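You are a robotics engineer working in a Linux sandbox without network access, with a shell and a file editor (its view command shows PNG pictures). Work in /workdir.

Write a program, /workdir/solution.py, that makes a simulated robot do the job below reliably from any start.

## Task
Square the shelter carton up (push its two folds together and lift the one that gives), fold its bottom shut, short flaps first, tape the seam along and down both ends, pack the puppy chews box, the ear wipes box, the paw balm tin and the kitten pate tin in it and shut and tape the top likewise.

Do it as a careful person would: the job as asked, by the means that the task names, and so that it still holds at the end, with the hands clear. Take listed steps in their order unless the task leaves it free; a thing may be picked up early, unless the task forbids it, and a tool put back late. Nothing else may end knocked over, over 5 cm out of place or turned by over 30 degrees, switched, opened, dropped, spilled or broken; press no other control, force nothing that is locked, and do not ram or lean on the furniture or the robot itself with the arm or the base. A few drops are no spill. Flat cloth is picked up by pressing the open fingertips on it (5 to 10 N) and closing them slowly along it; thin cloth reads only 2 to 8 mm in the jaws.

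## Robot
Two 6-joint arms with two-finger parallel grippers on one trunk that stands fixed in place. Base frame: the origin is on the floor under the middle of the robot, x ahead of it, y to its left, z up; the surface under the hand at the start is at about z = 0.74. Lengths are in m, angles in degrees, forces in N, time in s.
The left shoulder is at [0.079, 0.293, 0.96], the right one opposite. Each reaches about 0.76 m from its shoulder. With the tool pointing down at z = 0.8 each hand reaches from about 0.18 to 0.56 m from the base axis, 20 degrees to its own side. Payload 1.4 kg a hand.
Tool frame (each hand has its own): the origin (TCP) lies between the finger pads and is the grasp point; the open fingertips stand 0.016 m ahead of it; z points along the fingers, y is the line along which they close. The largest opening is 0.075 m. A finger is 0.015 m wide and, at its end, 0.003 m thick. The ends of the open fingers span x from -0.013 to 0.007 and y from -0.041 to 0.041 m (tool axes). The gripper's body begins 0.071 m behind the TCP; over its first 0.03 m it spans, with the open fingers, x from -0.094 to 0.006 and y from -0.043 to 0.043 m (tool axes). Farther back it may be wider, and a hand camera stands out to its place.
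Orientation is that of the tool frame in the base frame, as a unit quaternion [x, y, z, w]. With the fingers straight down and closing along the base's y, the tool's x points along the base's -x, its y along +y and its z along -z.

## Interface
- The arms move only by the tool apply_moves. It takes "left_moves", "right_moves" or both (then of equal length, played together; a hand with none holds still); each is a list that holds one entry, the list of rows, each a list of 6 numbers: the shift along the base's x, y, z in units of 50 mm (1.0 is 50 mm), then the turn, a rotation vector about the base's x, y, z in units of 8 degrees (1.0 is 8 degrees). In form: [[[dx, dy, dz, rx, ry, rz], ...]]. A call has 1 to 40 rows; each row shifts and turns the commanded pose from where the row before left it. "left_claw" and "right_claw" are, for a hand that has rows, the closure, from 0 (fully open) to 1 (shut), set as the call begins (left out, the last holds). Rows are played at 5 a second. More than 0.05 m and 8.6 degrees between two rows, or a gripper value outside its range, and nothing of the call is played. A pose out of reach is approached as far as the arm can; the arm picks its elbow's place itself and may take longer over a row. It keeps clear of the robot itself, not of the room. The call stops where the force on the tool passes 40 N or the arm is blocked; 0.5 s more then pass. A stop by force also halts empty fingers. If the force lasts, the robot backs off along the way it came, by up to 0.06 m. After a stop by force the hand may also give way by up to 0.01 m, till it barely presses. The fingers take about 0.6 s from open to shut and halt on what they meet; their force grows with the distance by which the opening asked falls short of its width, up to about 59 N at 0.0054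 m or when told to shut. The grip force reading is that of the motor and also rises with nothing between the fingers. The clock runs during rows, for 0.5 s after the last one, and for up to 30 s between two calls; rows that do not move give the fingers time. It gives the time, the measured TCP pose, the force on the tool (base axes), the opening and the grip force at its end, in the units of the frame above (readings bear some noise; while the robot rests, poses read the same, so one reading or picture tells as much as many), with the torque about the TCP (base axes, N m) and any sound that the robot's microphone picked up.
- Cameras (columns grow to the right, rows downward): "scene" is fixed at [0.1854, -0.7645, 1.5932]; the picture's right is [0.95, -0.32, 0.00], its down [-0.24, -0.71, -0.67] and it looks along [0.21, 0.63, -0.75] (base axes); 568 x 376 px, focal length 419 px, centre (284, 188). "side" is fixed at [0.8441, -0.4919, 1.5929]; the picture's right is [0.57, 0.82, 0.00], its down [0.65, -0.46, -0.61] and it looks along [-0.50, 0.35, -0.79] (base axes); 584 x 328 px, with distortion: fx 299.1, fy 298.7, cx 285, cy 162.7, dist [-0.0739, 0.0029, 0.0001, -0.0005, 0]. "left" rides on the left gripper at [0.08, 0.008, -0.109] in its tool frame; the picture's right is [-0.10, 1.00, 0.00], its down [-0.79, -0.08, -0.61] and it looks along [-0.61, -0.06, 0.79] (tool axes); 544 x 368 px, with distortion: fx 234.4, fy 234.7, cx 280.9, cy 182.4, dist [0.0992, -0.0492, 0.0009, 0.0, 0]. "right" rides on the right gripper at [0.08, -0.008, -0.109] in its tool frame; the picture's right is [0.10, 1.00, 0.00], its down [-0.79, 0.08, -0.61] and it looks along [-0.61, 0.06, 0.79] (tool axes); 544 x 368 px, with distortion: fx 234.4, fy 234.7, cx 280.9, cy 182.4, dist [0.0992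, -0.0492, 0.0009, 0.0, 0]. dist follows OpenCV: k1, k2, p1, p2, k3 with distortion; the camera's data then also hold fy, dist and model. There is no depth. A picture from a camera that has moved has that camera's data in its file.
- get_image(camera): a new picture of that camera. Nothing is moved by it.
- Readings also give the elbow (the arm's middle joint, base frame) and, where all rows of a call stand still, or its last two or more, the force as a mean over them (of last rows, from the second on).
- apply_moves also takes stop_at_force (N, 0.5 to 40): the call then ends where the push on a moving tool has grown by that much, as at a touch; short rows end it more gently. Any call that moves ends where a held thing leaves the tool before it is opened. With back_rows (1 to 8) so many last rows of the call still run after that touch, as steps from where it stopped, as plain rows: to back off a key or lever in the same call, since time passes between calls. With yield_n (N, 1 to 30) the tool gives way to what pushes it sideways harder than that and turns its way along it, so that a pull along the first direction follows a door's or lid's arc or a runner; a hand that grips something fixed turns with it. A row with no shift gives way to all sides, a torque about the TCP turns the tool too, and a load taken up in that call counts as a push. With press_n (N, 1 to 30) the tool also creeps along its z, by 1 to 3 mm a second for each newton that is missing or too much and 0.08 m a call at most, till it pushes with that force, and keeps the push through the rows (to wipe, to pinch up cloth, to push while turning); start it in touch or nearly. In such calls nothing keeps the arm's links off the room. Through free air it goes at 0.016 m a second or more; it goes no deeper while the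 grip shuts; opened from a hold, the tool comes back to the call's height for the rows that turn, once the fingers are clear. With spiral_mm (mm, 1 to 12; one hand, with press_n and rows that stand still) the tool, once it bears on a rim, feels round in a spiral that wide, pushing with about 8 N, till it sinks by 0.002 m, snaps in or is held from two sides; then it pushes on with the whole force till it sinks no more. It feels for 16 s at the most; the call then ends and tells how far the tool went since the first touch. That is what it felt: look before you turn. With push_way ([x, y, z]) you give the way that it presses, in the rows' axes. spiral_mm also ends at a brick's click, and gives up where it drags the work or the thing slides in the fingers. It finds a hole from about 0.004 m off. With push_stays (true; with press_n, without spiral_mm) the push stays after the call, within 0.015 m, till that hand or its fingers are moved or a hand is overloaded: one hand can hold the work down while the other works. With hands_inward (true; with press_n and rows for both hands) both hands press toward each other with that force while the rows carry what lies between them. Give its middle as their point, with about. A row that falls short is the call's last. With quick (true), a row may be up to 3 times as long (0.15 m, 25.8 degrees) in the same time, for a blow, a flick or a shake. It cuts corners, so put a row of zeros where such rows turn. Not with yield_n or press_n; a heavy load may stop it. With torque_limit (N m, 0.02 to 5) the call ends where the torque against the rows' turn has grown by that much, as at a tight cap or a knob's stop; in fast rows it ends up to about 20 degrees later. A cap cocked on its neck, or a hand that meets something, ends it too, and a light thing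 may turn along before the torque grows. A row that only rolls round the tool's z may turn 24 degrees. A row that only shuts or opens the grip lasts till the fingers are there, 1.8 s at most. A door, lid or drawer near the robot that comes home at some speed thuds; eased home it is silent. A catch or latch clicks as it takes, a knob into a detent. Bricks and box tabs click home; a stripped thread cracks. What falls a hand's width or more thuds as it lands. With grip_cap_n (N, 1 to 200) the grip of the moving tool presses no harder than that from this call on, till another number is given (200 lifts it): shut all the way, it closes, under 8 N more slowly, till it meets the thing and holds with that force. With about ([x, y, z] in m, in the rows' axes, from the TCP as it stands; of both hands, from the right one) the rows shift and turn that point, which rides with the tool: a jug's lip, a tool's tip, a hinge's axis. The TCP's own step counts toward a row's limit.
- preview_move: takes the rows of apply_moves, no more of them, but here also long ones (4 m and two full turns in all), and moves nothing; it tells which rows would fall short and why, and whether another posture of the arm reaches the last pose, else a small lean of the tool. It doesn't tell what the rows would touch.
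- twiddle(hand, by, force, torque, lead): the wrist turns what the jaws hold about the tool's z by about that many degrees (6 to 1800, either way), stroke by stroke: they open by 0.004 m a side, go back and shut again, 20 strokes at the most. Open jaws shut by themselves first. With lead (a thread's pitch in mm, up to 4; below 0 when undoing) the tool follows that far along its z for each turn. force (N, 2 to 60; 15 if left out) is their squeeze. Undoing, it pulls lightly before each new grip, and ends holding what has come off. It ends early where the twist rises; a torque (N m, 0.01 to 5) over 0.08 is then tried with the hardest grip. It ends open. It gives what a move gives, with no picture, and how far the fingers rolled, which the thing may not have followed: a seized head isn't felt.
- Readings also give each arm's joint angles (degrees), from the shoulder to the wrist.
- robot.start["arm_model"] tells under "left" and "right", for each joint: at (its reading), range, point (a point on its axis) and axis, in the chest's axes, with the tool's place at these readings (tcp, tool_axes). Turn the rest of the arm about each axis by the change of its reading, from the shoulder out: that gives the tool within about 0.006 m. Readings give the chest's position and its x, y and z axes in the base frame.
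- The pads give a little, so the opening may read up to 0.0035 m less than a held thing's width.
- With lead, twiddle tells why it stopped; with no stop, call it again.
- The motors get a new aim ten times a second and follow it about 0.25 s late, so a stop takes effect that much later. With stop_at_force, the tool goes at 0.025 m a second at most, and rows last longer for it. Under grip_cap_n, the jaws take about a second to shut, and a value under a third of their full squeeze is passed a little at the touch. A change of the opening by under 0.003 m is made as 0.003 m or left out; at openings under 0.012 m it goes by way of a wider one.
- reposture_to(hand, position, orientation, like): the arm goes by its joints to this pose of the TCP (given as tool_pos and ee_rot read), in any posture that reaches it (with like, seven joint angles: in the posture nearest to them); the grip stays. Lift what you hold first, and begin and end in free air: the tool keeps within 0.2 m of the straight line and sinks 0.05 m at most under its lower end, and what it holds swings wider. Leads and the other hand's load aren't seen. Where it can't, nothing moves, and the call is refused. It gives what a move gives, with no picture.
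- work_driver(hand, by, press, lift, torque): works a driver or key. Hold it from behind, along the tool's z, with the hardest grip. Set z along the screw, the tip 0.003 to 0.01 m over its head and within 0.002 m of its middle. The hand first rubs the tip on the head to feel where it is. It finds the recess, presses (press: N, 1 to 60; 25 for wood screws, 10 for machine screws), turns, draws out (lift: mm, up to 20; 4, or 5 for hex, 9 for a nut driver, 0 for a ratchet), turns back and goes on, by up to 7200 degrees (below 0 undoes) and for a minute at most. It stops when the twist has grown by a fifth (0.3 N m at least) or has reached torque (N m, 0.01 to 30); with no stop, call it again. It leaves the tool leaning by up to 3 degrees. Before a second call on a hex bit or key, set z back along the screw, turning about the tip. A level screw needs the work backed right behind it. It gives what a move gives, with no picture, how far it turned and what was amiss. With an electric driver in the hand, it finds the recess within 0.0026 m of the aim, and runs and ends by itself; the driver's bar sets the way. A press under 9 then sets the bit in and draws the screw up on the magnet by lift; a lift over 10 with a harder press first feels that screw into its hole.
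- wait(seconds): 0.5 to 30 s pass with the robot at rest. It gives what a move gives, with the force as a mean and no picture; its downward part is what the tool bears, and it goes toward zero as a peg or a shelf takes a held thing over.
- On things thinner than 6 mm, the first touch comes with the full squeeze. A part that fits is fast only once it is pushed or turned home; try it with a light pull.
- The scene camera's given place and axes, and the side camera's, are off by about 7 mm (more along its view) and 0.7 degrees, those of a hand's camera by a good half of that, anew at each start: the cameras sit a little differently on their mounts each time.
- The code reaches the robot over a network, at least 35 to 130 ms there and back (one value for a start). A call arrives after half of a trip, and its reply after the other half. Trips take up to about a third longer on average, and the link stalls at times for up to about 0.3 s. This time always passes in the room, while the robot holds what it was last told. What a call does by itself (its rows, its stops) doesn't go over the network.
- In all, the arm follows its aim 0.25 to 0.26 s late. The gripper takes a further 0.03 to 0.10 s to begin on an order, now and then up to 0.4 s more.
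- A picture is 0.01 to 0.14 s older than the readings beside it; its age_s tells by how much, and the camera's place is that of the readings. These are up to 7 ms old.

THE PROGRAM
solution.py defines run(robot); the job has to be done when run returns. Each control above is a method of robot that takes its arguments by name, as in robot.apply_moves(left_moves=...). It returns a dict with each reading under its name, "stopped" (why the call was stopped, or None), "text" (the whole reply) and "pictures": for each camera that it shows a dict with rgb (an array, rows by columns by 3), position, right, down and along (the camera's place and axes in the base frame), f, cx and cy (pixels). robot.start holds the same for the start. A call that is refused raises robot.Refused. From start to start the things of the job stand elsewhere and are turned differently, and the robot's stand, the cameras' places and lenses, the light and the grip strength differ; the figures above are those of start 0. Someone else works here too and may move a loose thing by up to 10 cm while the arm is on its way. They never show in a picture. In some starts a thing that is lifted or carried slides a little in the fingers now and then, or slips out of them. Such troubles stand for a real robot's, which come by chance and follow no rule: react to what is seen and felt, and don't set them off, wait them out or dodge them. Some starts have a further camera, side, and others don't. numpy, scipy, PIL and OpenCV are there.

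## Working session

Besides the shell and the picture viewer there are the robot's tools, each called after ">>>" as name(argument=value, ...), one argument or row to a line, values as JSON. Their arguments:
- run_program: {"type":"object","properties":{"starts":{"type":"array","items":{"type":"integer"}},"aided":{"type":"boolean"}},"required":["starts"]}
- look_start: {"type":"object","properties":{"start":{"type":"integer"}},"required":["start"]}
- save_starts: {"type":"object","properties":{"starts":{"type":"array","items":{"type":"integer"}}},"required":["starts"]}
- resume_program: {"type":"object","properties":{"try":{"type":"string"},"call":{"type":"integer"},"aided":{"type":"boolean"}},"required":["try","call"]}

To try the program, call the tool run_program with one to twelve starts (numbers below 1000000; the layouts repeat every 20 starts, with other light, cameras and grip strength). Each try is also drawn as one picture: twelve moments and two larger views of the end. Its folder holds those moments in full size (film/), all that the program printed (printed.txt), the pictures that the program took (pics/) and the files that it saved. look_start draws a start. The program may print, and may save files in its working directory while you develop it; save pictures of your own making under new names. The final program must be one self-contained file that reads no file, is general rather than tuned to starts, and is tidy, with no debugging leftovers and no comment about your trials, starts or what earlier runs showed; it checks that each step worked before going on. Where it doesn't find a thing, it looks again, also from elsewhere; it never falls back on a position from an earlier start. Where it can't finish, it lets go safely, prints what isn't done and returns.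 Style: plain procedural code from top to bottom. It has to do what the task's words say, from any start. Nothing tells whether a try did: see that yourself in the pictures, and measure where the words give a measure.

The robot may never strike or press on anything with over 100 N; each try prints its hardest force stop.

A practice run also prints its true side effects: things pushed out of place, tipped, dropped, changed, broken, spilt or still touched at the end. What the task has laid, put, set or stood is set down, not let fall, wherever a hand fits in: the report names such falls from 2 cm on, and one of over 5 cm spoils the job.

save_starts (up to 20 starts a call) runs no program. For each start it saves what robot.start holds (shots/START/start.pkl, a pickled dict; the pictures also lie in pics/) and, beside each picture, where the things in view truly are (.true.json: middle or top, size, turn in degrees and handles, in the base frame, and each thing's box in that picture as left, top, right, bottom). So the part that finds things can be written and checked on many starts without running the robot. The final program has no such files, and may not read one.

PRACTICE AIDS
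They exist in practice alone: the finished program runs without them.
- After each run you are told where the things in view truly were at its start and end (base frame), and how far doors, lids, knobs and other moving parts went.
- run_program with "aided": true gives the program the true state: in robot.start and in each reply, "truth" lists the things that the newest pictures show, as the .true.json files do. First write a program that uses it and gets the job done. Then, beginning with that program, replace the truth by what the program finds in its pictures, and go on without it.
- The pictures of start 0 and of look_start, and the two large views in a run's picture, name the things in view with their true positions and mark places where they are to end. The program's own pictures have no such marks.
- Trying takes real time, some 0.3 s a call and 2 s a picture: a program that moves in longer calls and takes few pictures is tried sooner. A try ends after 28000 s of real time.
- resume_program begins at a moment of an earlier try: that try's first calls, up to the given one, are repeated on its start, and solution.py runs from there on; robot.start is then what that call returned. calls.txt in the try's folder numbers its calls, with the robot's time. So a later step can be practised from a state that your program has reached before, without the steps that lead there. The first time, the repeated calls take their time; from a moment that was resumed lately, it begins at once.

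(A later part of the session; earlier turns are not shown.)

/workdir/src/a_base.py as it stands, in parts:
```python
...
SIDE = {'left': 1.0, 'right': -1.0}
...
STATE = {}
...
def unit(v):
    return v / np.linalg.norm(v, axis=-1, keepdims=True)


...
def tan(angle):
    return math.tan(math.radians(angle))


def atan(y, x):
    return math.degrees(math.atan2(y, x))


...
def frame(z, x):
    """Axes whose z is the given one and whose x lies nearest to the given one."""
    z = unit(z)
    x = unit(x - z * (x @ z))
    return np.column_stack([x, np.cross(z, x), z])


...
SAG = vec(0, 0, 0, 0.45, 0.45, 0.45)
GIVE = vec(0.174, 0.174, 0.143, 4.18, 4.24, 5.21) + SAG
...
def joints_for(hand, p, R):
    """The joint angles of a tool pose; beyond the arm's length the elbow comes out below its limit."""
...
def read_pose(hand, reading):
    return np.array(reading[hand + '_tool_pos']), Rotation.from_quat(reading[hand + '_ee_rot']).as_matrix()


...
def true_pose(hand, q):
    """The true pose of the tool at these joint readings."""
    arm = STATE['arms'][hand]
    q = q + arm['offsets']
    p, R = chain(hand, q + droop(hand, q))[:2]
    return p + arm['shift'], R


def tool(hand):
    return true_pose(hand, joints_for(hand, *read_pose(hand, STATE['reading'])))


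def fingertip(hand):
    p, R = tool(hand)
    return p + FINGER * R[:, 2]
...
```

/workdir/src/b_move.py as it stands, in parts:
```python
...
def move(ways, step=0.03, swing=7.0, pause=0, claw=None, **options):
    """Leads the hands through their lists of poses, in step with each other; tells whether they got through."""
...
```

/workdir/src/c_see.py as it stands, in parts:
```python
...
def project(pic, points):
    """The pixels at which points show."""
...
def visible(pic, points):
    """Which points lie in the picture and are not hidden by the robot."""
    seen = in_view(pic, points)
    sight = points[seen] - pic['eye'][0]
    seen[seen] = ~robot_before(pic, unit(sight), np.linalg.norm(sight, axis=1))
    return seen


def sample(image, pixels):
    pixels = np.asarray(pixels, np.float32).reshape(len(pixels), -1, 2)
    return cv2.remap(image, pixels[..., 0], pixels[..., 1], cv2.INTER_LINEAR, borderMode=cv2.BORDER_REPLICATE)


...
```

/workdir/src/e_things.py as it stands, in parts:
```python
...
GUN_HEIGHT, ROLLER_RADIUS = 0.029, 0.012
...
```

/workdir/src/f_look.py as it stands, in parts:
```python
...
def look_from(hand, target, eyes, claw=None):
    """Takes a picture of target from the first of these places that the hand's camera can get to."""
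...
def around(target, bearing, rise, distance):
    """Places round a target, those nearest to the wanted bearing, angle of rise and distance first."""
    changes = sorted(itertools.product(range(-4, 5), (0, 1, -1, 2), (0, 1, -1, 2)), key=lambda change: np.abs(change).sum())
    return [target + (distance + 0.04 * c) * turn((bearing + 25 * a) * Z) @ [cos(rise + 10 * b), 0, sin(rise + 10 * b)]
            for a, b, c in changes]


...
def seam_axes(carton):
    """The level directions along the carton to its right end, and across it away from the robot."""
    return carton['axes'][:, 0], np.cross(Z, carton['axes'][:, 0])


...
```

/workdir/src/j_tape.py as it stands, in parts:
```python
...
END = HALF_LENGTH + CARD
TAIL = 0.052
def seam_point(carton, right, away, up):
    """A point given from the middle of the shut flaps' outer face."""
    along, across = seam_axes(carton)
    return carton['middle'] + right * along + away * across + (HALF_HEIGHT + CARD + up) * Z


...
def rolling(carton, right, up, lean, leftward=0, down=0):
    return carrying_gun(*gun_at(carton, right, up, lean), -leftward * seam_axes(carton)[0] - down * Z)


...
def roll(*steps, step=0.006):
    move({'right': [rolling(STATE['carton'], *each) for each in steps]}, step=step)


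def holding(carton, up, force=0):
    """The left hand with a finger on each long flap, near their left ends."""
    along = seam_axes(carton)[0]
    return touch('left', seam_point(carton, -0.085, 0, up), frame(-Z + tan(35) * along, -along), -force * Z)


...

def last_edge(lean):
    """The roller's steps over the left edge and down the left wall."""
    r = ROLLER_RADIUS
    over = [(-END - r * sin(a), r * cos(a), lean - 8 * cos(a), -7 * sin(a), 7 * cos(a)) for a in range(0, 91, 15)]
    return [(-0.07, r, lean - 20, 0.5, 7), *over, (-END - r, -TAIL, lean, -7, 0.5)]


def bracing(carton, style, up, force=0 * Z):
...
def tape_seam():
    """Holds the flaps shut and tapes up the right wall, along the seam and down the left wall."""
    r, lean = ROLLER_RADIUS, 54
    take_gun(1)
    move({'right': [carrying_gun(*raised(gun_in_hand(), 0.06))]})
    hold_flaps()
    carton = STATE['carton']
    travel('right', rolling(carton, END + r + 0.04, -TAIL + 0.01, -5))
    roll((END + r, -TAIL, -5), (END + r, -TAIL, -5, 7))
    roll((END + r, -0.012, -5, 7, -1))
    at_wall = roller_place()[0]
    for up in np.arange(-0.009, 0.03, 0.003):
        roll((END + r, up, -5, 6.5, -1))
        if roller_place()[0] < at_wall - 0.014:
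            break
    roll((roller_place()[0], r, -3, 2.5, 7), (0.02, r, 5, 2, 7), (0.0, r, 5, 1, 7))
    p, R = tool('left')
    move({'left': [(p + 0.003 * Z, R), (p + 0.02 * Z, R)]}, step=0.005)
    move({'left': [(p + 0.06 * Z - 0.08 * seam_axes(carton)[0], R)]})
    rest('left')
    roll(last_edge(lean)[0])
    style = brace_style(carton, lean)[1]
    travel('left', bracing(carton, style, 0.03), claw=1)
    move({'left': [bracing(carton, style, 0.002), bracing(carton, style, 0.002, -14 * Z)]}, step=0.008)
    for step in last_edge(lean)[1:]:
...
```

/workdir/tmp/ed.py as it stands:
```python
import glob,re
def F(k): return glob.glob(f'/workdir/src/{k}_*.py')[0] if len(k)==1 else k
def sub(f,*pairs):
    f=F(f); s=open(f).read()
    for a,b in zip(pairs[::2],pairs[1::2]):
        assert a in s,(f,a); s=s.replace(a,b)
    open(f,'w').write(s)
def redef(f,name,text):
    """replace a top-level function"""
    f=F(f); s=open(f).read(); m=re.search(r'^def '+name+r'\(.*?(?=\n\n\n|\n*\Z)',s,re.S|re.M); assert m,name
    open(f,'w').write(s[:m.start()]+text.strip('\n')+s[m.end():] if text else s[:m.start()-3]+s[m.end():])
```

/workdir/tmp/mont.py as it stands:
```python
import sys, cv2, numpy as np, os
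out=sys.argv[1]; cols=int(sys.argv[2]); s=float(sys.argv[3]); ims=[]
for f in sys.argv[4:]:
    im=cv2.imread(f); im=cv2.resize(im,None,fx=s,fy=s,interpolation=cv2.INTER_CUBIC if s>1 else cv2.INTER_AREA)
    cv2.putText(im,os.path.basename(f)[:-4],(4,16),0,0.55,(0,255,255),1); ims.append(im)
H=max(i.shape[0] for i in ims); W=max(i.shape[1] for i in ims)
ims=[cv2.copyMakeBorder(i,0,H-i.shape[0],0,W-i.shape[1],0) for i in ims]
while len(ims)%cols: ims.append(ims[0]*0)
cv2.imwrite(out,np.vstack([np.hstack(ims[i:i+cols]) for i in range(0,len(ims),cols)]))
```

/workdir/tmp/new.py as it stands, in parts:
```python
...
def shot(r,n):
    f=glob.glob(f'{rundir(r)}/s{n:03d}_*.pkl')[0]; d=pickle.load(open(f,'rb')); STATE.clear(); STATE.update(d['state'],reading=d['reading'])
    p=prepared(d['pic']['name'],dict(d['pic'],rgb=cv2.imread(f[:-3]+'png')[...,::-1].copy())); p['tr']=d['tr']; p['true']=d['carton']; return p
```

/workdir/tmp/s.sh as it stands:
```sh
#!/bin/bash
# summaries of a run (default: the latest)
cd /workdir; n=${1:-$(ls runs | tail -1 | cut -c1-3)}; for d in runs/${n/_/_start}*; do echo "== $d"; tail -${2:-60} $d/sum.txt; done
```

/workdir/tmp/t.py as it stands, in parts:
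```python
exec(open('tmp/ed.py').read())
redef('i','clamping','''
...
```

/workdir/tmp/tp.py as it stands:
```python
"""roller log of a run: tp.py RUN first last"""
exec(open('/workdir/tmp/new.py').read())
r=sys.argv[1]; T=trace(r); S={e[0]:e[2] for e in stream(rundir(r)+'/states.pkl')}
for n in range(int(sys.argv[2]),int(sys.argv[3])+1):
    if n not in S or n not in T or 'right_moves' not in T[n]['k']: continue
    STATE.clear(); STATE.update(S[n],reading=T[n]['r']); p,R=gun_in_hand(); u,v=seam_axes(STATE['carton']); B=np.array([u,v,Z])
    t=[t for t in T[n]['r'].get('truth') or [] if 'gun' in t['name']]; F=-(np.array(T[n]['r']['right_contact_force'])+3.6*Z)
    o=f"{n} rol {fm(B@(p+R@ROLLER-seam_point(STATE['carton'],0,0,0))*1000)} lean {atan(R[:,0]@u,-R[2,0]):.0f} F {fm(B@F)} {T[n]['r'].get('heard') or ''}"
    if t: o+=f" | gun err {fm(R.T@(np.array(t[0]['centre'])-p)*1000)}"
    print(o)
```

View /tmp/m.png

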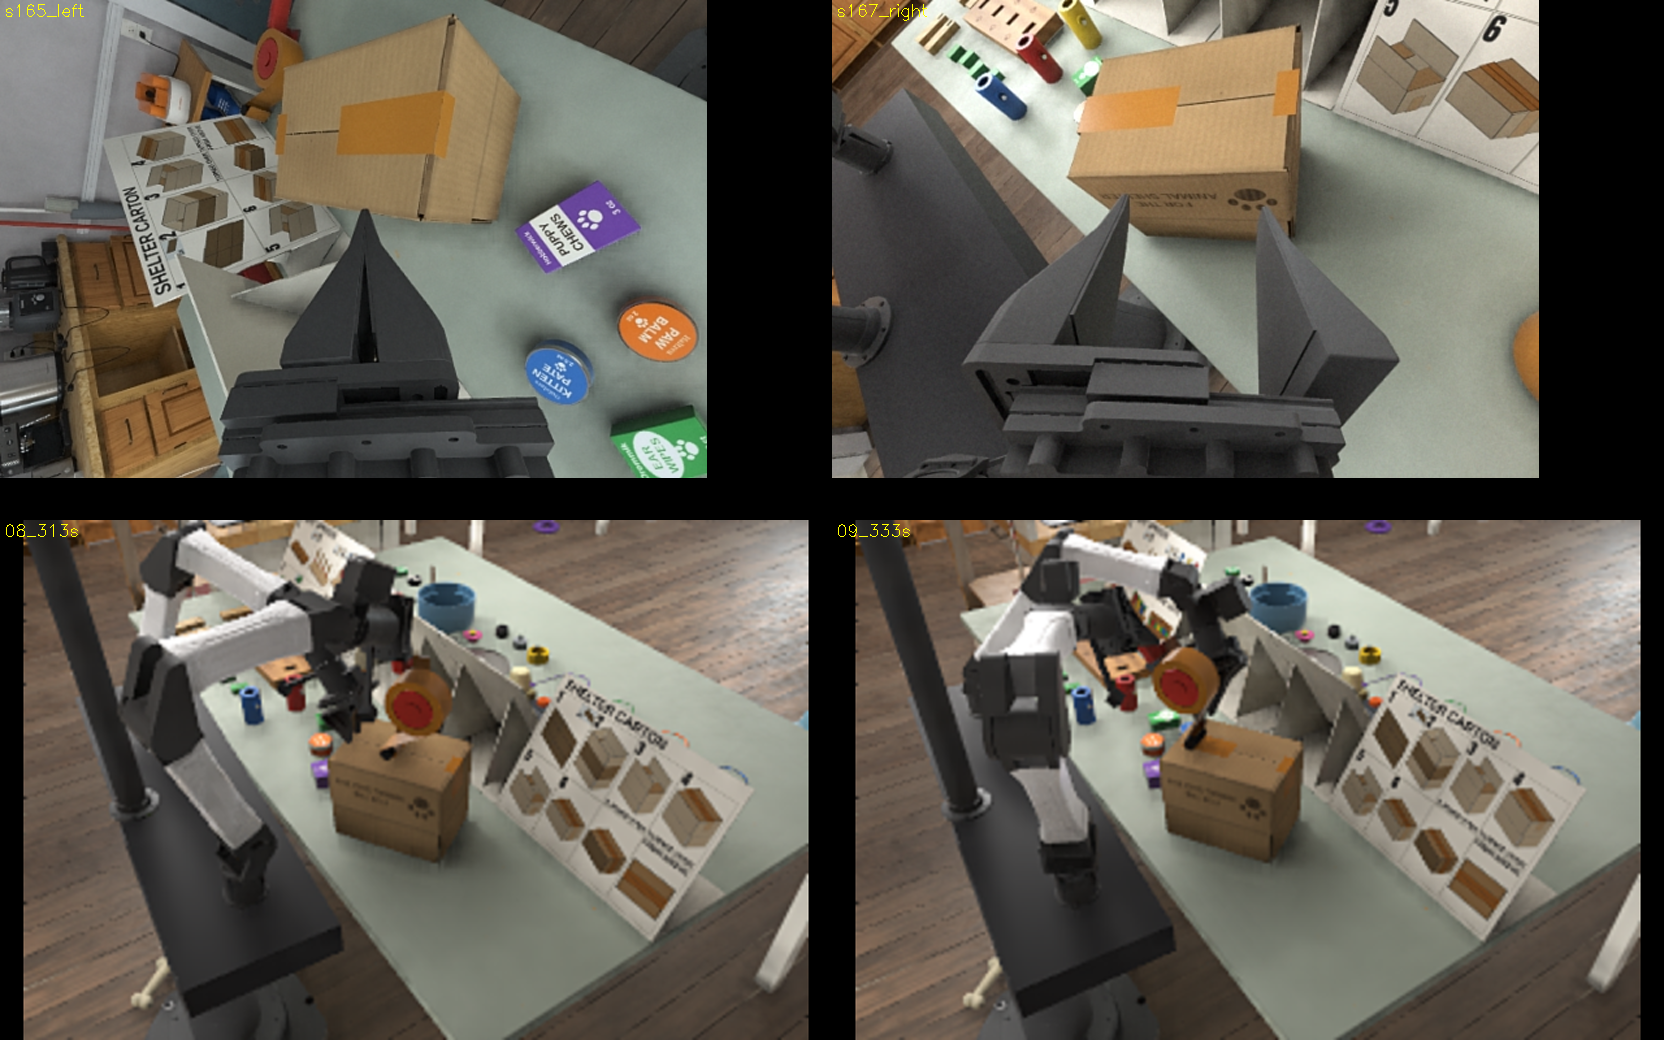

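```bash
cd /workdir && cp -r src bak/src_03 && cat > /tmp/e.py <<'EOF'
exec(open('tmp/ed.py').read())
redef('a','tool','''
def tool(hand):
    """Where the tool is now; the load that keeps the joints off their aim also bends them unseen."""
    q, aim = (joints_for(hand, *pose) for pose in (read_pose(hand, STATE['reading']), STATE['aim'][hand]))
    return true_pose(hand, q + (q - aim) * SAG / (GIVE - SAG))
''')
sub('j','''def holding(carton, up, force=0):''','''def holding(carton, up, force=0, rightward=0):''',
"frame(-Z + tan(35) * along, -along), -force * Z)","frame(-Z + tan(35) * along, -along), rightward * along - force * Z)")
redef('j','last_edge','''
def last_edge(lean):
    """The roller's steps to the left edge, round it without a load, and down the left wall."""
    r = ROLLER_RADIUS
    return [(-0.07, r, lean - 20, 0, 7), (0.006 - END, r, lean - 12, 0, 7), (0.006 - END, r + 0.002, lean - 10, 0, 0),
            (-END - r, r, lean - 4, 0, 0), (-END - r - 0.002, -0.01, lean, 0, 0), (-END - r, -0.01, lean, -7, 0.5), (-END - r, -TAIL, lean, -7, 0.5)]
''')
s=open(F('j')).read()
a=s.index("    roll((END + r, -TAIL, -5), (END"); b=s.index("    p, R = tool('left')")
s=s[:a]+'''    for step in [(END + r, -TAIL, -5, 0), (END + r, -TAIL, -5, 7), (END + r, -0.006, -5, 7), (END + r + 0.002, -0.004, -5, 0), (END + r, r, -5, 0),
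                 (END - 0.01, r + 0.002, -5, 0), (END - 0.01, r, -5, 0, 7), (0.0, r, 5, 0, 7)]:
        move({'left': [holding(carton, 0, 13, 0.6 * step[3])], 'right': [rolling(carton, *step)]}, step=0.006)
'''+s[b:]
open(F('j'),'w').write(s)
EOF
python3 /tmp/e.py && python3 build.py 9 from=059_13 step=9; sed -n '/^def look_pose/,/^def look_at_carton/p' src/f_look.py | head -5; cat src/f_look.py
```

```text
resume 059_start13 call 117


# ---------------------------------------------------------------- looking

def look_from(hand, target, eyes, claw=None):
    """Takes a picture of target from the first of these places that the hand's camera can get to."""
    present = joints_for(hand, *STATE['aim'][hand])
    other, shape = body(OTHER[hand], *tool(OTHER[hand])), boxes(*obstacles())

    def score(pose):
        balls = np.vstack([body(hand, *pose), arm_balls(hand, *pose, 0.075)])
        return min(margin(motor_angles(hand, *pose)) / 10, min(box_gaps(balls, shape).min(), ball_gap(balls, other)) / 0.04)

    def rolls(eye):
        sight = unit(target - eye)
        poses = [viewing(eye, target, turn(roll * sight) @ frame(sight, vec(-1, 0.1, 0))[:, 0]) for roll in range(0, 360, 15)]
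        return sorted(poses, key=lambda pose: np.abs(joints_for(hand, *pose) - present).max())

    travel(hand, choose((pose for eye in eyes for pose in rolls(eye)), score, 'look'), claw)
    STATE['last look'] = photograph(hand)
    return STATE['last look']


def around(target, bearing, rise, distance):
    """Places round a target, those nearest to the wanted bearing, angle of rise and distance first."""
    changes = sorted(itertools.product(range(-4, 5), (0, 1, -1, 2), (0, 1, -1, 2)), key=lambda change: np.abs(change).sum())
    return [target + (distance + 0.04 * c) * turn((bearing + 25 * a) * Z) @ [cos(rise + 10 * b), 0, sin(rise + 10 * b)]
            for a, b, c in changes]


def bearing_to(hand, point):
    return atan(0.3 * SIDE[hand] - point[1], 0.06 - point[0])


def survey():
    """Calibrates the arms and finds the table, the carton, the tape gun and the goods."""
    pics = [prepared(name, raw) for name, raw in STATE['robot'].start['pictures'].items()]
    STATE['carton'] = find_flat_carton(pics)
    find_table(pics, STATE['carton']['middle'])
    rest('right')
    for _ in range(2):
        pics = []
        for hand in SIDE:
            for pose in survey_poses(hand, STATE['carton']['middle'], 8):
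                travel(hand, pose, claw=1)
                pics += photograph(hand)
            rest(hand)
        pics += photograph(*fixed_cameras())
        if calibrate(pics) > 0.55:
            break
    else:
        raise Failed('the flat carton is not found')
    pics, middle = [located(pic) for pic in pics], STATE['carton']['middle']
    find_table(pics, middle)
    pics = [pic for pic in pics if pic['name'] not in SIDE]
    leftward = np.cross(Z, STATE['inward'])
    if not spot(pics, GUN, middle - 0.3 * leftward, 0.4):
        STATE['things'][GUN] = middle - 0.3 * leftward, np.eye(3)
    for across in (0.22, 0.4):
        target = middle + across * leftward
        pics += look_from('left', target, around(target, bearing_to('left', target), 70, 0.36))
    for name in GOODS:
        if spot(pics, name, middle + 0.2 * leftward, 0.38) < 0.5:
            search(name)


def search(name):
    """Looks for a thing all along the table."""
    leftward = np.cross(Z, STATE['inward'])
    middle = STATE['edge'] + 0.18 * STATE['inward']
    pics = []
    for hand, across in (('right', -0.25), ('right', 0.0), ('left', 0.2), ('left', 0.4)):
        rest(OTHER[hand])
        target = middle + across * leftward
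        pics += look_from(hand, target, around(target, bearing_to(hand, target), 80, 0.4))
    if not spot(pics + photograph(*fixed_cameras()), name, middle + 0.1 * leftward, 0.55):
        raise Failed(f'the {name} is not found')


def look_at(hand, name):
    """Takes a fresh look at a thing on the table, if need be from elsewhere too."""
    for aside in (0, 70, -70):
        target = STATE['things'][name][0]
        eyes = around(target, bearing_to(hand, target) + aside, 75 - abs(aside) / 4, 0.32 if name == GUN else 0.24)
        share = spot(look_from(hand, target, eyes, claw=0), name, target, 0.32 if name == GUN else 0.16)
        if share > 0.6 and np.linalg.norm(STATE['things'][name][0] - target) < 0.05:
            return
    search(name)


def seam_axes(carton):
    """The level directions along the carton to its right end, and across it away from the robot."""
    return carton['axes'][:, 0], np.cross(Z, carton['axes'][:, 0])


def heading(carton):
    across = seam_axes(carton)[1]
    return atan(across[1], across[0])


def upper_end(carton):
    return 'top' if carton['axes'][2, 1] > 0.5 else 'bottom'


def grounded(carton, lift=0.0):
    """The carton with its lowest point this far above the table."""
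    middles, axes, halves = panels(carton)
    lowest = (middles[:, 2] - (np.abs(axes[:, :, 2]) * halves).sum(1)).min()
    return dict(carton, middle=carton['middle'] + (TABLE + lift - lowest) * Z)


def fit_carton(pics, guess):
    """Fits the carton's place, its shear and its upper flaps to its outline; also tells what share of the outline agrees."""
    end = upper_end(guess)
    spread = np.r_[0.03, 0.03, 10, 0.3 if guess['shear'] < 5 else 6, [2 + 13 * abs(guess['axes'][2, 1])] * 4]

    def changed(x):
        return grounded(shifted(guess, x) | {'shear': guess['shear'] + x[3], end: guess[end] + x[4:]})

    def misfit(x):
        shape = panels(changed(x))
        return np.concatenate([outline_misfit(pic, shape, match) for pic, match in zip(pics, matches)]) * 4 / reach

    x = np.zeros(8)
    for reach in (28, 18, 12, 8, 5, 4):
        matches = [match_outline(pic, panels(changed(x)), reach) for pic in pics]
        x = solve(misfit, x, spread, 2, trust=0.2)
    carton = changed(x)
    return carton, np.sum(np.abs(misfit(x)) < 2) / (1 + sum(len(outline(pic, panels(carton))[0]) for pic in pics))


def relocated(pics, guess):
    """The guess put where the pictures show most card."""
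    middles, axes, halves = panels(guess)
    corners = np.vstack([block(half) @ part + middle - guess['middle'] for middle, part, half in zip(middles, axes, halves)])
    card, seen = top_view(pics, guess['middle'][2] - TABLE, 'card')
    place, swing = best_place((card ** 2 - 0.3) * (seen > 0) * on_work_strip(GRID, -0.05), [corners], range(-60, 61, 5), 0.02)
    return grounded(dict(guess, middle=place, axes=swing @ guess['axes']))


def look_at_carton(*guesses):
    """Looks at the carton from both ends and notes it as the best fit of these guesses has it."""
    guesses, pics = guesses or [STATE['carton']], []
    STATE['carton'], middle = guesses[0], guesses[0]['middle']
    for attempt in range(2):
        for hand in SIDE:
            pics += look_from(hand, middle, around(middle, SIDE[hand] * (110 + 35 * attempt), 48 + 12 * attempt, 0.37))
        pics += photograph('scene')
        fits = [fit_carton(pics, guess) for guess in guesses]
        if max(share for _, share in fits) < 0.6:
            fits += [fit_carton(pics, relocated(pics, guess)) for guess in guesses]
        carton, share = max(fits, key=lambda fit: fit[1])
        if share > 0.4:
            STATE['carton'] = carton
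            return carton
    raise Failed('the carton is not recognised')
```

```bash
cd /workdir && cat > dev/x_ends.py <<'EOF'
def EXTRA():
    c = STATE['carton']
    for hand in SIDE:
        t = seam_point(c, -SIDE[hand] * END, 0, -0.02); d = -SIDE[hand] * seam_axes(c)[0]
        look_from(hand, t, around(t, atan(d[1], d[0]), 40, 0.26))
EOF
python3 build.py 9 dev/x_ends.py from=059_13 step=9
```

```text
resume 059_start13 call 117
```

>>> resume_program(
  try="059_start13",
  call=117,
  aided=true,
)

```text
start 13: the program ran to its end; ended at 388 s after 52 calls; force stops 0; side effects: none; picture: runs/060_start13/film.png
truly, at the start (base frame, m): shelter carton middle [0.405, -0.136, 0.742], turned -86.0 degrees; puppy chews box middle [0.353, 0.031, 0.757], turned -100.0 degrees; shelter carton inside top [0.361, -0.139, 0.818], turned -86.0 degrees; ear wipes box middle [0.434, 0.219, 0.753], turned -98.0 degrees; paw balm tin middle [0.369, 0.136, 0.755], turned 14.0 degrees; kitten pate tin middle [0.464, 0.13, 0.757], turned -68.0 degrees; shelter carton left bottom flap middle [0.318, -0.107, 0.748], turned to 0.0 degrees (shut 90.0, open 0.0); shelter carton front bottom flap middle [0.317, -0.142, 0.742], turned to 0.0 degrees (shut 90.0, open 0.0); shelter carton left wall middle [0.403, -0.101, 0.748], turned to 2.0 degrees (shut 90.0, open 0.0); keeper cap middle [0.291, 0.468, 0.749], turned -93.0 degrees; treat tube middle [0.278, 0.326, 0.781], turned -83.0 degrees; shelter carton back bottom flap middle [0.327, -0.292, 0.751], turned to 0.0 degrees (shut 90.0, open 0.0); shelter carton left top flap middle [0.487, -0.095, 0.748], turned to 0.0 degrees (shut 90.0, open 0.0); shelter carton front top flap middle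 [0.494, -0.13, 0.742], turned to 0.0 degrees (shut 90.0, open 0.0); treat tube middle [0.388, 0.329, 0.781], turned -80.0 degrees; shelter carton back wall middle [0.415, -0.286, 0.751], turned to 178.0 degrees (shut 90.0, open 0.0)
truly, at the end (base frame, m): shelter carton middle [0.356, -0.214, 0.866], turned -52.0 degrees; puppy chews box middle [0.353, 0.031, 0.757], turned -100.0 degrees; shelter carton inside top [0.416, -0.166, 0.911], turned -52.0 degrees; ear wipes box middle [0.434, 0.219, 0.753], turned -98.0 degrees; paw balm tin middle [0.369, 0.136, 0.755], turned 14.0 degrees; kitten pate tin middle [0.464, 0.13, 0.757], turned -68.0 degrees; shelter carton right bottom flap middle [0.462, -0.224, 0.913], turned to 90.0 degrees (shut 90.0, open 0.0); shelter carton right wall middle [0.486, -0.254, 0.866], turned to 89.8 degrees (shut 90.0, open 0.0); shelter carton left bottom flap middle [0.37, -0.109, 0.913], turned to 90.0 degrees (shut 90.0, open 0.0); shelter carton left wall middle [0.347, -0.079, 0.866], turned to 89.8 degrees (shut 90.0, open 0.0); shelter carton front bottom flap middle [0.386, -0.19, 0.917], turned to 90.3 degrees (shut 90.0, open 0.0); shelter carton right top flap middle [0.486, -0.254, 0.782], turned to -0.0 degrees (shut 90.0, open 0.0); shelter carton back bottom flap middle [0.447, -0.142, 0.917], turned to 90.3 degrees (shut 90.0, open 0.0); shelter carton left top flap middle [0.347, -0.079, 0.782], turned to 0.0 degrees (shut 90.0, open 0.0); shelter carton back wall middle [0.476, -0.119, 0.866], turned to 90.2 degrees (shut 90.0, open 0.0); shelter carton front top flap middle [0.356, -0.214, 0.778], turned to 0.4 degrees (shut 90.0, open 0.0)
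truly, parts that move: shelter carton left bottom flap turns from 90 (shut) to 0 (open) degrees: 0 at the start, 0 to 155.3 on the way, 90 at the end; shelter carton front bottom flap turns from 90 (shut) to 0 (open) degrees: 0 at the start, 0 to 90.3 on the way, 90.3 at the end; shelter carton left wall turns from 90 (shut) to 0 (open) degrees: 2 at the start, 2 to 90.2 on the way, 89.8 at the end; shelter carton back bottom flap turns from 90 (shut) to 0 (open) degrees: 0 at the start, 0 to 90.3 on the way, 90.3 at the end; shelter carton left top flap turns from 90 (shut) to 0 (open) degrees: 0 at the start, 0 to 0 on the way, 0 at the end; shelter carton front top flap turns from 90 (shut) to 0 (open) degrees: 0 at the start, -0.1 to 0.5 on the way, 0.4 at the end; shelter carton back wall turns from 90 (shut) to 0 (open) degrees: 178 at the start, 89.8 to 178 on the way, 90.2 at the end; shelter carton right bottom flap turns from 90 (shut) to 0 (open) degrees: -0 at the start, -0 to 154.9 on the way, 90 at the end
```

```bash
cd /workdir; python3 tmp/tp.py 060_13 129 156; tmp/s.sh; python3 tmp/mont.py /tmp/m.png 2 1.2 $(ls runs/060_start13/s*_{left,right}.png | sort | tail -4)
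```

```text
130 rol 165,-2,-43 lean -5 F -1,-1,0  | gun err 0,-3,0
131 rol 131,-2,-53 lean -4 F -2,0,0  | gun err 0,-2,1
132 rol 132,-3,-52 lean -4 F -5,0,0 rip | gun err 0,-3,2
133 rol 132,-5,-8 lean -4 F -7,0,2 rip | gun err 0,-2,3
134 rol 131,-3,-4 lean -4 F -1,0,0  | gun err 0,-3,1
135 rol 126,-3,11 lean -5 F 1,0,1  | gun err 0,-2,2
136 rol 99,-3,14 lean -6 F -1,0,0  | gun err 0,-2,2
137 rol 102,-8,9 lean -6 F 0,0,-7 rip | gun err -1,-3,2
138 rol 3,-7,11 lean 6 F -2,0,-7 rip, rip, rip, rip | gun err -1,-3,2
142 rol -70,-6,14 lean 34 F 0,-1,-7 rip, rip, rip, rip | gun err -1,-4,1
145 rol -102,-7,16 lean 44 F 0,0,-6 rip | gun err -1,-5,2
146 rol -112,-2,13 lean 43 F -1,1,1  | gun err -1,-6,1
147 rol -130,-2,11 lean 49 F 0,0,0  | gun err -1,-5,0
148 rol -133,-1,-11 lean 53 F 1,0,1  | gun err -1,-5,1
149 rol -119,-7,-5 lean 55 F 6,-2,-1 rip | gun err -2,-6,2
150 rol -120,-7,-46 lean 56 F 5,1,0 rip | gun err -2,-6,2
151 rol -142,-2,-53 lean 53 F -1,1,0  | gun err 0,-6,0
154 rol -117,-4,90 lean 20 F 0,0,1 snap | gun err -1,-7,1
156 rol 442,-90,-81 lean 87 F -1,0,0  | gun err 5,5,0
== runs/060_start13
9 tape the bottom @117 t261
   119 spot gun 0.79 err -1,-8 a1
   !154 tape_seam heard: snap
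   165 look 0.72 err -2,-2,1 y-0 s1 f-3,3,0,0 TRUE C 416,-166,866 y38 p-90 r0 s90 b90,90,90,90 t0,1,0,0
END @169 t388
```

View /tmp/m.png

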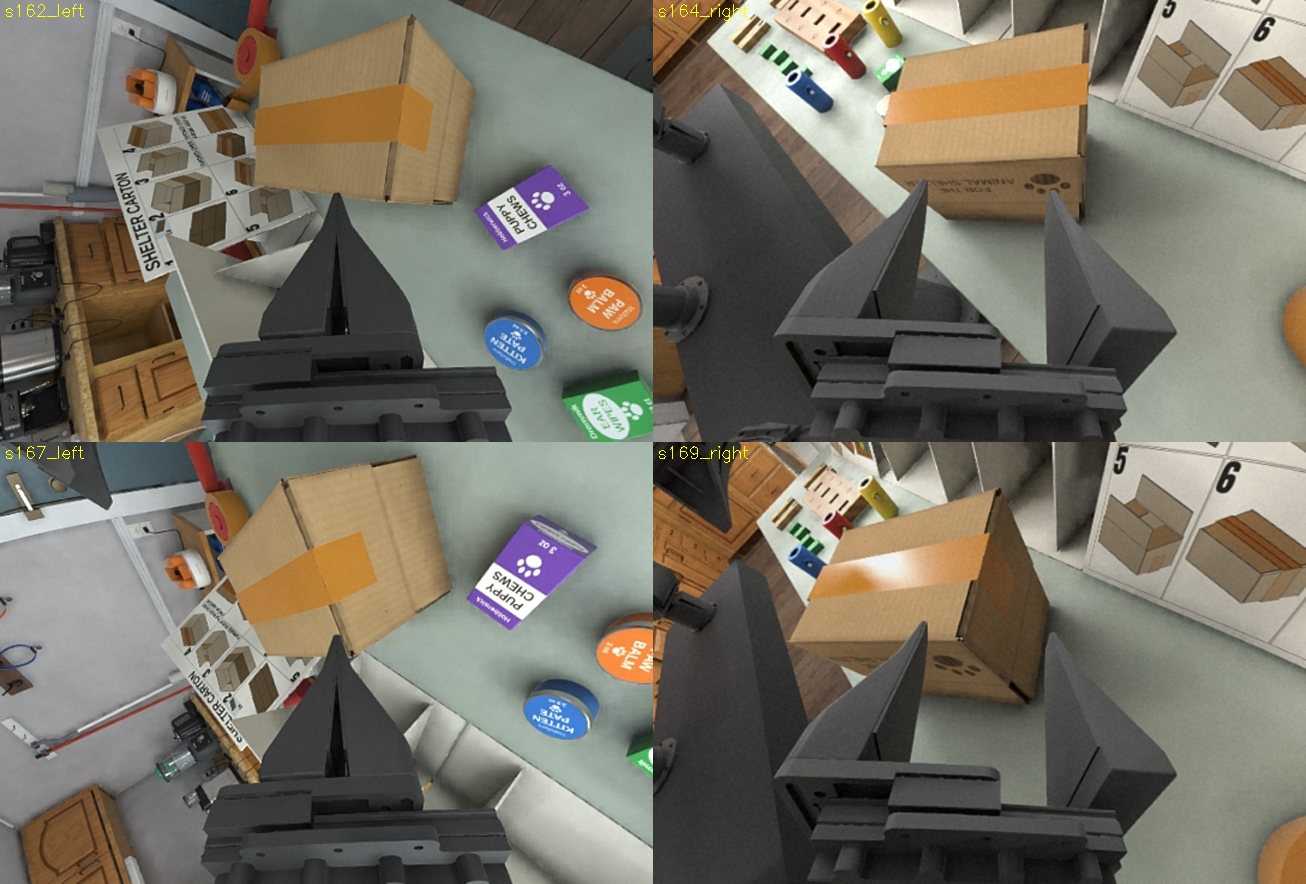

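```bash
cd /workdir && sed -n '1,/^def panels/p' src/c_see.py; cat > /tmp/t.py <<'EOF'
exec(open('/workdir/tmp/new.py').read())
for r,ns in (('060_13',(162,164,165,167,169)),('059_13',(165,167,168))):
  for n in ns:
    pic=shot(r,n); c=pic['true']; out=[]
    path=[(END,-z/1000) for z in range(75,0,-10)]+[(u/1000,0) for u in range(105,-106,-15)]+[(-END,-z/1000) for z in range(5,76,10)]
    for u,z in path:
        P=np.array([seam_point(c,u,v,z) for v in (-.012,.012,-.045,.045)]); N=Z if z==0 else np.sign(u)*seam_axes(c)[0]
        if unit(pic['eye' if 'eye' in pic else 'position']-P[0])@N<0.15 or not visible(pic,P).all(): out.append('  .'); continue
        w=sample(pic['warm'],project(pic,P)); out.append(f'{(w[:2].mean()-w[2:].mean())*100:3.0f}')
    print(r,n,pic['name'][0],' '.join(out[:8]),'|',' '.join(out[8:-8]),'|',' '.join(out[-8:]))
EOF
python3 /tmp/t.py
```

```text
# ---------------------------------------------------------------- pictures

CELL = 0.005
GRID = np.stack(np.meshgrid(np.arange(0.0, 0.8, CELL), np.arange(-0.8, 0.6, CELL), indexing='ij'), -1)


def prepared(name, raw):
    """A picture with its colour channels, its camera's true pose and the arms' places at that moment."""
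    pic = dict(raw, name=name)
    logs = np.log(cv2.GaussianBlur(raw['rgb'].astype(np.float32), (0, 0), 0.6) + 3)
    warm, pic['light'] = logs[..., 0] - logs[..., 2], logs.mean(2)
    counts, edges = np.histogram(warm[pic['light'] > 4.2], np.arange(-0.2, 0.34, 0.01))
    pic['warm'] = warm - np.float32(edges[np.convolve(counts, np.ones(5), 'same').argmax()] + 0.005)
    pic['green'] = logs[..., 1] - (logs[..., 0] + logs[..., 2]) / 2
    pic['told'] = np.array(raw['position']), np.column_stack([raw['right'], raw['down'], raw['along']])
    pic['joints'] = {hand: joints_for(hand, *read_pose(hand, STATE['reading'])) for hand in SIDE}
    pic['widths'] = {hand: opening(hand) for hand in SIDE}
    pic['held'] = dict(STATE['held'])
    return located(pic)


def located(pic):
    """The picture with the camera and the arms where the present calibration puts them."""
    name, (place, axes) = pic['name'], pic['told']
    tools = {hand: true_pose(hand, pic['joints'][hand]) for hand in SIDE}
    if name in SIDE:
        p, R = chain(name, pic['joints'][name])[:2]
        place, axes = tools[name][0] + tools[name][1] @ R.T @ (place - p), tools[name][1] @ R.T @ axes
    balls = [part for hand in SIDE
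             for part in (arm_balls(hand, *tools[hand], pic['widths'][hand]), placed(pic['held'][hand], *tools[hand]))]
    return dict(pic, eye=nudged(place, axes, STATE['mounts'][name]), balls=np.vstack(balls))


def photograph(*names):
    return [prepared(name, STATE['robot'].get_image(camera=name)['pictures'][name]) for name in names]


def fixed_cameras():
    return [name for name in STATE['mounts'] if name not in SIDE]


def project(pic, points):
    """The pixels at which points show."""
    d = (points - pic['eye'][0]) @ pic['eye'][1]
    depth = np.maximum(d[..., 2], 1e-3)
    x, y = d[..., 0] / depth, d[..., 1] / depth
    k1, k2, p1, p2, k3 = pic.get('dist', np.zeros(5))
    r2 = np.minimum(x * x + y * y, 2.4)
    gain = 1 + k1 * r2 + k2 * r2 ** 2 + k3 * r2 ** 3 + 2 * (p1 * np.clip(y, -2, 2) + p2 * np.clip(x, -2, 2))
    return np.stack([pic['cx'] + pic['f'] * (x * gain + p2 * r2), pic['cy'] + pic.get('fy', pic['f']) * (y * gain + p1 * r2)], -1)


def rays(pic, pixels):
    """The directions of the lines of sight through pixels."""
    lens = np.array([[pic['f'], 0, pic['cx']], [0, pic.get('fy', pic['f']), pic['cy']], [0, 0, 1]])
    flat = cv2.undistortPointsIter(np.asarray(pixels, float).reshape(-1, 1, 2), lens,
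                                   np.asarray(pic.get('dist', np.zeros(5)), float), None, None, (3, 30, 1e-7))[:, 0]
    return unit(np.column_stack([flat, np.ones(len(flat))])) @ pic['eye'][1].T


def in_view(pic, points):
    pixels = project(pic, points)
    within = (pixels >= 2).all(-1) & (pixels < np.array(pic['rgb'].shape[1::-1]) - 3).all(-1)
    return within & ((points - pic['eye'][0]) @ pic['eye'][1][:, 2] > 0.04)


def box_hits(origin, directions, shape):
    """How far along each ray the nearest of the boxes is met; infinite where none is."""
    o = np.einsum('bkj,bj->bk', shape[1], origin - shape[0])
    d = np.einsum('bkj,nj->nbk', shape[1], directions) + 1e-12
    low, high = (-shape[2] - o) / d, (shape[2] - o) / d
    near, far = np.minimum(low, high).max(2), np.maximum(low, high).min(2)
    return np.where((near < far) & (near > 0), near, np.inf).min(1)


def robot_before(pic, directions, lengths):
    """Which lines of sight meet the robot within these lengths."""
    offsets, radii = pic['balls'][:, :3] - pic['eye'][0], pic['balls'][:, 3]
    apart = np.linalg.norm(offsets, axis=1) > radii + 0.03
    offsets, radii = offsets[apart], radii[apart] + 0.006
    along = directions @ offsets.T
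    meets = ((offsets ** 2).sum(1) - along ** 2 < radii ** 2) & (along > 0) & (along < lengths[:, None])
    return meets.any(1) | (box_hits(pic['eye'][0], directions, boxes(*TRUNK)) < lengths)


def visible(pic, points):
    """Which points lie in the picture and are not hidden by the robot."""
    seen = in_view(pic, points)
    sight = points[seen] - pic['eye'][0]
    seen[seen] = ~robot_before(pic, unit(sight), np.linalg.norm(sight, axis=1))
    return seen


def sample(image, pixels):
    pixels = np.asarray(pixels, np.float32).reshape(len(pixels), -1, 2)
    return cv2.remap(image, pixels[..., 0], pixels[..., 1], cv2.INTER_LINEAR, borderMode=cv2.BORDER_REPLICATE)


def colour_mask(pic, colour):
    warm, green = pic['warm'], pic['green']
    if colour == 'card':
        return (np.abs(warm - 0.53) < 0.1) & (green > 0.02) & (green < 0.14)
    if colour == 'table':
        return (np.abs(warm) < 0.13) & (green > 0.025) & (green < 0.14) & (pic['light'] > 3.9)
    if colour == 'red':
        return (warm > 0.6) & (green < -0.22 * warm)
    if colour == 'amber':
        return (warm > 0.8) & (green > 0.12 * warm)
    if colour == 'orange':
        return (warm > 0.72) & (np.abs(green) < 0.12 * warm)
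    if colour == 'purple':
        return (green < -0.18) & (warm < 0.3 * green) & (warm > 1.6 * green)
    if colour == 'green':
        return (green > 0.24) & (warm < 0.3 * green) & (warm > -0.8 * green)
    return (warm < -0.4) & (np.abs(green) < -0.2 * warm)


def top_view(pics, height, *colours):
    """Maps of a level plane: for each colour the share of the pictures that show it there, then how many see the place."""
    points = np.column_stack([GRID.reshape(-1, 2), np.full(GRID[..., 0].size, TABLE + height)])
    seen, votes = np.zeros(len(points), np.float32), np.zeros((len(colours), len(points)), np.float32)
    for pic in pics:
        shown = visible(pic, points)
        seen += shown
        columns, rows = project(pic, points[shown]).round().astype(int).T
        for vote, colour in zip(votes, colours):
            vote[shown] += colour_mask(pic, colour)[rows, columns]
    return [plan.reshape(GRID.shape[:2]) for plan in (*(votes / np.maximum(seen, 1)), seen)]


def disc(radius):
    return cv2.getStructuringElement(cv2.MORPH_ELLIPSE, (2 * round(radius / CELL) + 1,) * 2)


def viewing(eye, target, up):
    """The tool pose at which the hand's camera stands at eye and sees target clear of the fingers."""
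    R = frame(target - eye, up) @ turn(20 * Y)
    return eye - R @ [0.08, 0, -0.109], R


# ---------------------------------------------------------------- carton model

HALF_LENGTH, HALF_WIDTH, HALF_HEIGHT, FLAP, CARD = 0.11, 0.075, 0.0505, 0.076, 0.0035
FRONT, BACK, LEFT, RIGHT = range(4)


def panels(carton):Traceback (most recent call last):
  File "/tmp/t.py", line 8, in <module>
    if unit(pic['eye' if 'eye' in pic else 'position']-P[0])@N<0.15 or not visible(pic,P).all(): out.append('  .'); continue
            ~~~~~~~~~~~~~~~~~~~~~~~~~~~~~~~~~~~~~~~~~~^~~~~
ValueError: setting an array element with a sequence. The requested array has an inhomogeneous shape after 2 dimensions. The detected shape was (2, 3) + inhomogeneous part.
```

```bash
cd /workdir && sed -i "s/pic\['eye' if 'eye' in pic else 'position'\]/pic['eye'][0]/" /tmp/t.py && python3 /tmp/t.py; cat src/g_goods.py
```

```text
060_13 162 l   .   .   .   .   .   .   .   . |  69  69  71  73  73  76  75  76  76  77  78  77  75  77  80 |  72  70  66  66  65  54   3   1
060_13 164 r   .   .   .   .   .   .   .   . |  65  59  61  59  60  59  58  59  59  60  59  51  41  28  27 |   .   .   .   .   .   .   .   .
060_13 165 s   3   4   6  10   9  12  16  42 |  61  58  58   .   .   .   .   .   .   .   .   .   .   .   . |   .   .   .   .   .   .   .   .
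060_13 167 l   .   .   .   .   .   .   .   . |   8  50  49  51  53  55  56  59  60  63  65  67  70  71  77 |  82  78  76  77  75  74   1  -1
060_13 169 r  -2   8  21  21  25  30  36  55 |  42  32  18   3 -14 -32 -45 -40 -19  14  22  21  18  22  37 |   .   .   .   .   .   .   .   .
059_13 165 l   .   .   .   .   .   .   .   . |  70   6   0  -0  -1  -0   0  37  77  77  75  77  75  76  80 |  75  65   3   0   1  -0   0  -1
059_13 167 r   .   .   .   .   .   .   .   . |  65   1  -0   0   1   0   0  51  59  61  58  50  36  19  24 |   .   .   .   .   .   .   .   .
059_13 168 s   7   3   2   2   3   7  10  36 |  69   2   .   .   .   .   .   .   .   .   .   .   .   .   . |   .   .   .   .   .   .   .   .


# ---------------------------------------------------------------- handling the goods

# Where each good goes: to the right of the carton's middle, and away from the robot.
SLOTS = {'puppy chews box': (-0.042, 0.035), 'ear wipes box': (0.041, 0.034),
         'paw balm tin': (-0.044, -0.024), 'kitten pate tin': (0.017, -0.022)}
EMPTY = np.zeros((0, 4))


def raised(pose, height):
    return pose[0] + height * Z, pose[1]


def claw_for(width):
    return 1 - min(width / 0.075, 1.0)


def hand_on_good(name, place, yaw, tilt, lean=0):
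    """The tool's pose on a good: the fingers close along yaw on its upper half, tilted about that line."""
    R = turn(yaw * Z) @ turn(lean * Y) @ turn(tilt * X) @ frame(-Z, Y)
    return place + (GOODS[name][1][2] - 0.011) * Z - FINGER * R[:, 2], R


def grasp_yaws(name, R):
    return atan(R[1, 0], R[0, 0]) + np.arange(0, 360, 20 if name.endswith('tin') else 180)


def grasp_ease(hand, name, pose):
    """How well a hand can come down to this pose round a good, with room for its open fingers."""
    width, others = 2 * GOODS[name][1][0] + 0.018, things_about(name) + carton_boxes()
    score = ease(hand, [pose, raised(pose, 0.07)], width, others)
    return score if score < 0 else min(score, box_gaps(arm_balls(hand, *pose, width), boxes(*others)).min() / 0.008)


def best_grasp(hand, name, place, R, tilts):
    """The score, yaw and tilt of the best way to take a good that lies at this pose."""
    return max((min(grasp_ease(hand, name, hand_on_good(name, place, yaw, tilt)), 3 - abs(tilt) / 20), yaw, tilt)
               for tilt in tilts for yaw in grasp_yaws(name, R))


def holds(hand, name):
    return abs(opening(hand) - 2 * GOODS[name][1][0] + 0.001) < 0.006


def pick(hand, name, yaw, tilt):
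    """Takes a good from the table, if a last look shows it still in its place; tells whether the hand has it."""
    (place, R), half = STATE['things'][name], GOODS[name][1]
    pose = hand_on_good(name, place, yaw, tilt)
    travel(hand, raised(pose, 0.07), claw=claw_for(2 * half[0] + 0.018))
    if not spot(photograph(hand), name, place, 0.15) or np.linalg.norm(STATE['things'][name][0] - place) > 0.008:
        return False
    pose = hand_on_good(name, STATE['things'][name][0], yaw, tilt)
    if move({hand: [pose]}, step=0.02) and np.linalg.norm(tool(hand)[0] - pose[0]) < 0.008:
        grip(hand, 1, pause=6, grip_cap_n=12)
        if holds(hand, name):
            move({hand: [raised(pose, 0.012)]}, step=0.02)
    if not holds(hand, name):
        grip(hand, 0)
        move({hand: [raised(pose, 0.07)]})
        return False
    del STATE['things'][name]
    corners = block(half - 0.013) @ turn(yaw * Z).T + place - pose[0]
    STATE['held'][hand] = np.column_stack([corners @ pose[1], np.full(8, 0.013)])
    return True


def release(hand, name, pose, height):
    """Opens the fingers a little and lifts the hand; tells whether it still had the good."""
    had = holds(hand, name)
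    grip(hand, claw_for(2 * GOODS[name][1][0] + 0.006))
    STATE['held'][hand] = EMPTY
    move({hand: [raised(pose, height)]})
    return had


def free_places(name, near, zones):
    """Places on the table, the nearest first, at which a good is clear of the other things and of these boxes."""
    radius = np.linalg.norm(GOODS[name][1][:2]) if name.endswith('box') else GOODS[name][1][0]
    cells = GRID[::4, ::4][on_work_strip(GRID[::4, ::4], radius) & (GRID[::4, ::4, 1] < 0.26 - radius)]
    shape = boxes(*things_about(name), *carton_boxes(), *zones)
    for cell in sorted(cells, key=lambda cell: np.linalg.norm(cell - near[:2])):
        ball = vec(*cell, TABLE + GOODS[name][1][2], radius)
        if box_gaps(ball[None], shape).min() > 0.012:
            yield ball[:3]


def shift_good(name, near, zones=(), suits=lambda place, R: True):
    """Tries once to put a good at a free place near a point, one that suits."""
    start, R = STATE['things'][name]
    grasps = [(grasp_ease(hand, name, hand_on_good(name, start, yaw, tilt)), hand, yaw, tilt)
              for hand in SIDE for tilt in (0, 15, -15, 30, 42) for yaw in grasp_yaws(name, R)]
    good_enough = min(1.0, max(grasps)[0])
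    grasps = {(hand, tilt): yaw for score, hand, yaw, tilt in sorted(grasps) if score >= max(good_enough, 0.1)}
    plans = ((hand, yaw, tilt, place, end_yaw) for place in free_places(name, near, zones)
             for (hand, tilt), yaw in reversed(grasps.items()) for end_yaw in yaw + vec(0, 30, -30, 60, -60, 90, -90, 120, -120)
             if grasp_ease(hand, name, hand_on_good(name, place, end_yaw, tilt)) >= 1 and suits(place, turn(end_yaw * Z)))
    plan = next(plans, None)
    if plan is None:
        raise Failed(f'no way to move the {name}')
    hand, yaw, tilt, place, end_yaw = plan
    rest(OTHER[hand])
    if pick(hand, name, yaw, tilt):
        pose = hand_on_good(name, place, end_yaw, tilt)
        move({hand: [raised(tool(hand), 0.033)]})
        travel(hand, raised(pose, 0.045))
        if holds(hand, name):
            move({hand: [raised(pose, 0.002)]}, step=0.015)
        STATE['things'][name] = place, turn(end_yaw * Z)
        if release(hand, name, pose, 0.07):
            return
    look_at(hand, name)


def way_in(name):
    """The score, tilt and pose with which the right hand can best lower a good to its slot between the upright flaps."""
    carton, half = STATE['carton'], GOODS[name][1]
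    along, across = seam_axes(carton)
    place = carton['middle'] + SLOTS[name][0] * along + SLOTS[name][1] * across + (CARD + half[2] + 0.011 - HALF_HEIGHT) * Z
    walls, ways = carton_boxes(), []
    skews = (0, -12, 12, -24, 24) if name.endswith('tin') else (0, -6, 6)
    for side, skew, tilt, lean in itertools.product((0, 180), skews, range(-18, 25, 6), range(-15, 16, 5)):
        pose = hand_on_good(name, place, heading(carton) + side + skew, tilt, lean)
        ways.append((ease('right', [raised(pose, h) for h in (0, 0.05, 0.1, 0.19)], 2 * half[0] + 0.004, walls), tilt, pose))
    return max(ways, key=lambda way: way[0])


def pack(name):
    """Puts a good into the carton with the right hand; if need be it is first brought within that hand's reach."""
    _, tilt, pose = way_in(name)
    tilts = (tilt, tilt - 6, tilt + 6)
    for _ in range(8):
        look_at('left' if STATE['things'][name][0][1] > 0.05 else 'right', name)
        grasp = best_grasp('right', name, *STATE['things'][name], tilts)
        if grasp[0] < 0.6:
            shift_good(name, vec(0.3, 0.0, TABLE), suits=lambda p, R: best_grasp('right', name, p, R, tilts)[0] > 1.3)
            continue
        rest('left')
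        if not pick('right', name, *grasp[1:]):
            continue
        move({'right': [raised(tool('right'), 0.055)]})
        travel('right', raised(pose, 0.19))
        move({'right': [raised(pose, 0.03)]}, step=0.025)
        move({'right': [pose]}, step=0.01)
        release('right', name, pose, 0.19)
        return
    raise Failed(f'the {name} could not be packed')
```

```bash
cd /workdir; python3 build.py 15 from=060_13 step=10
```

```text
resume 060_start13 call 165
```

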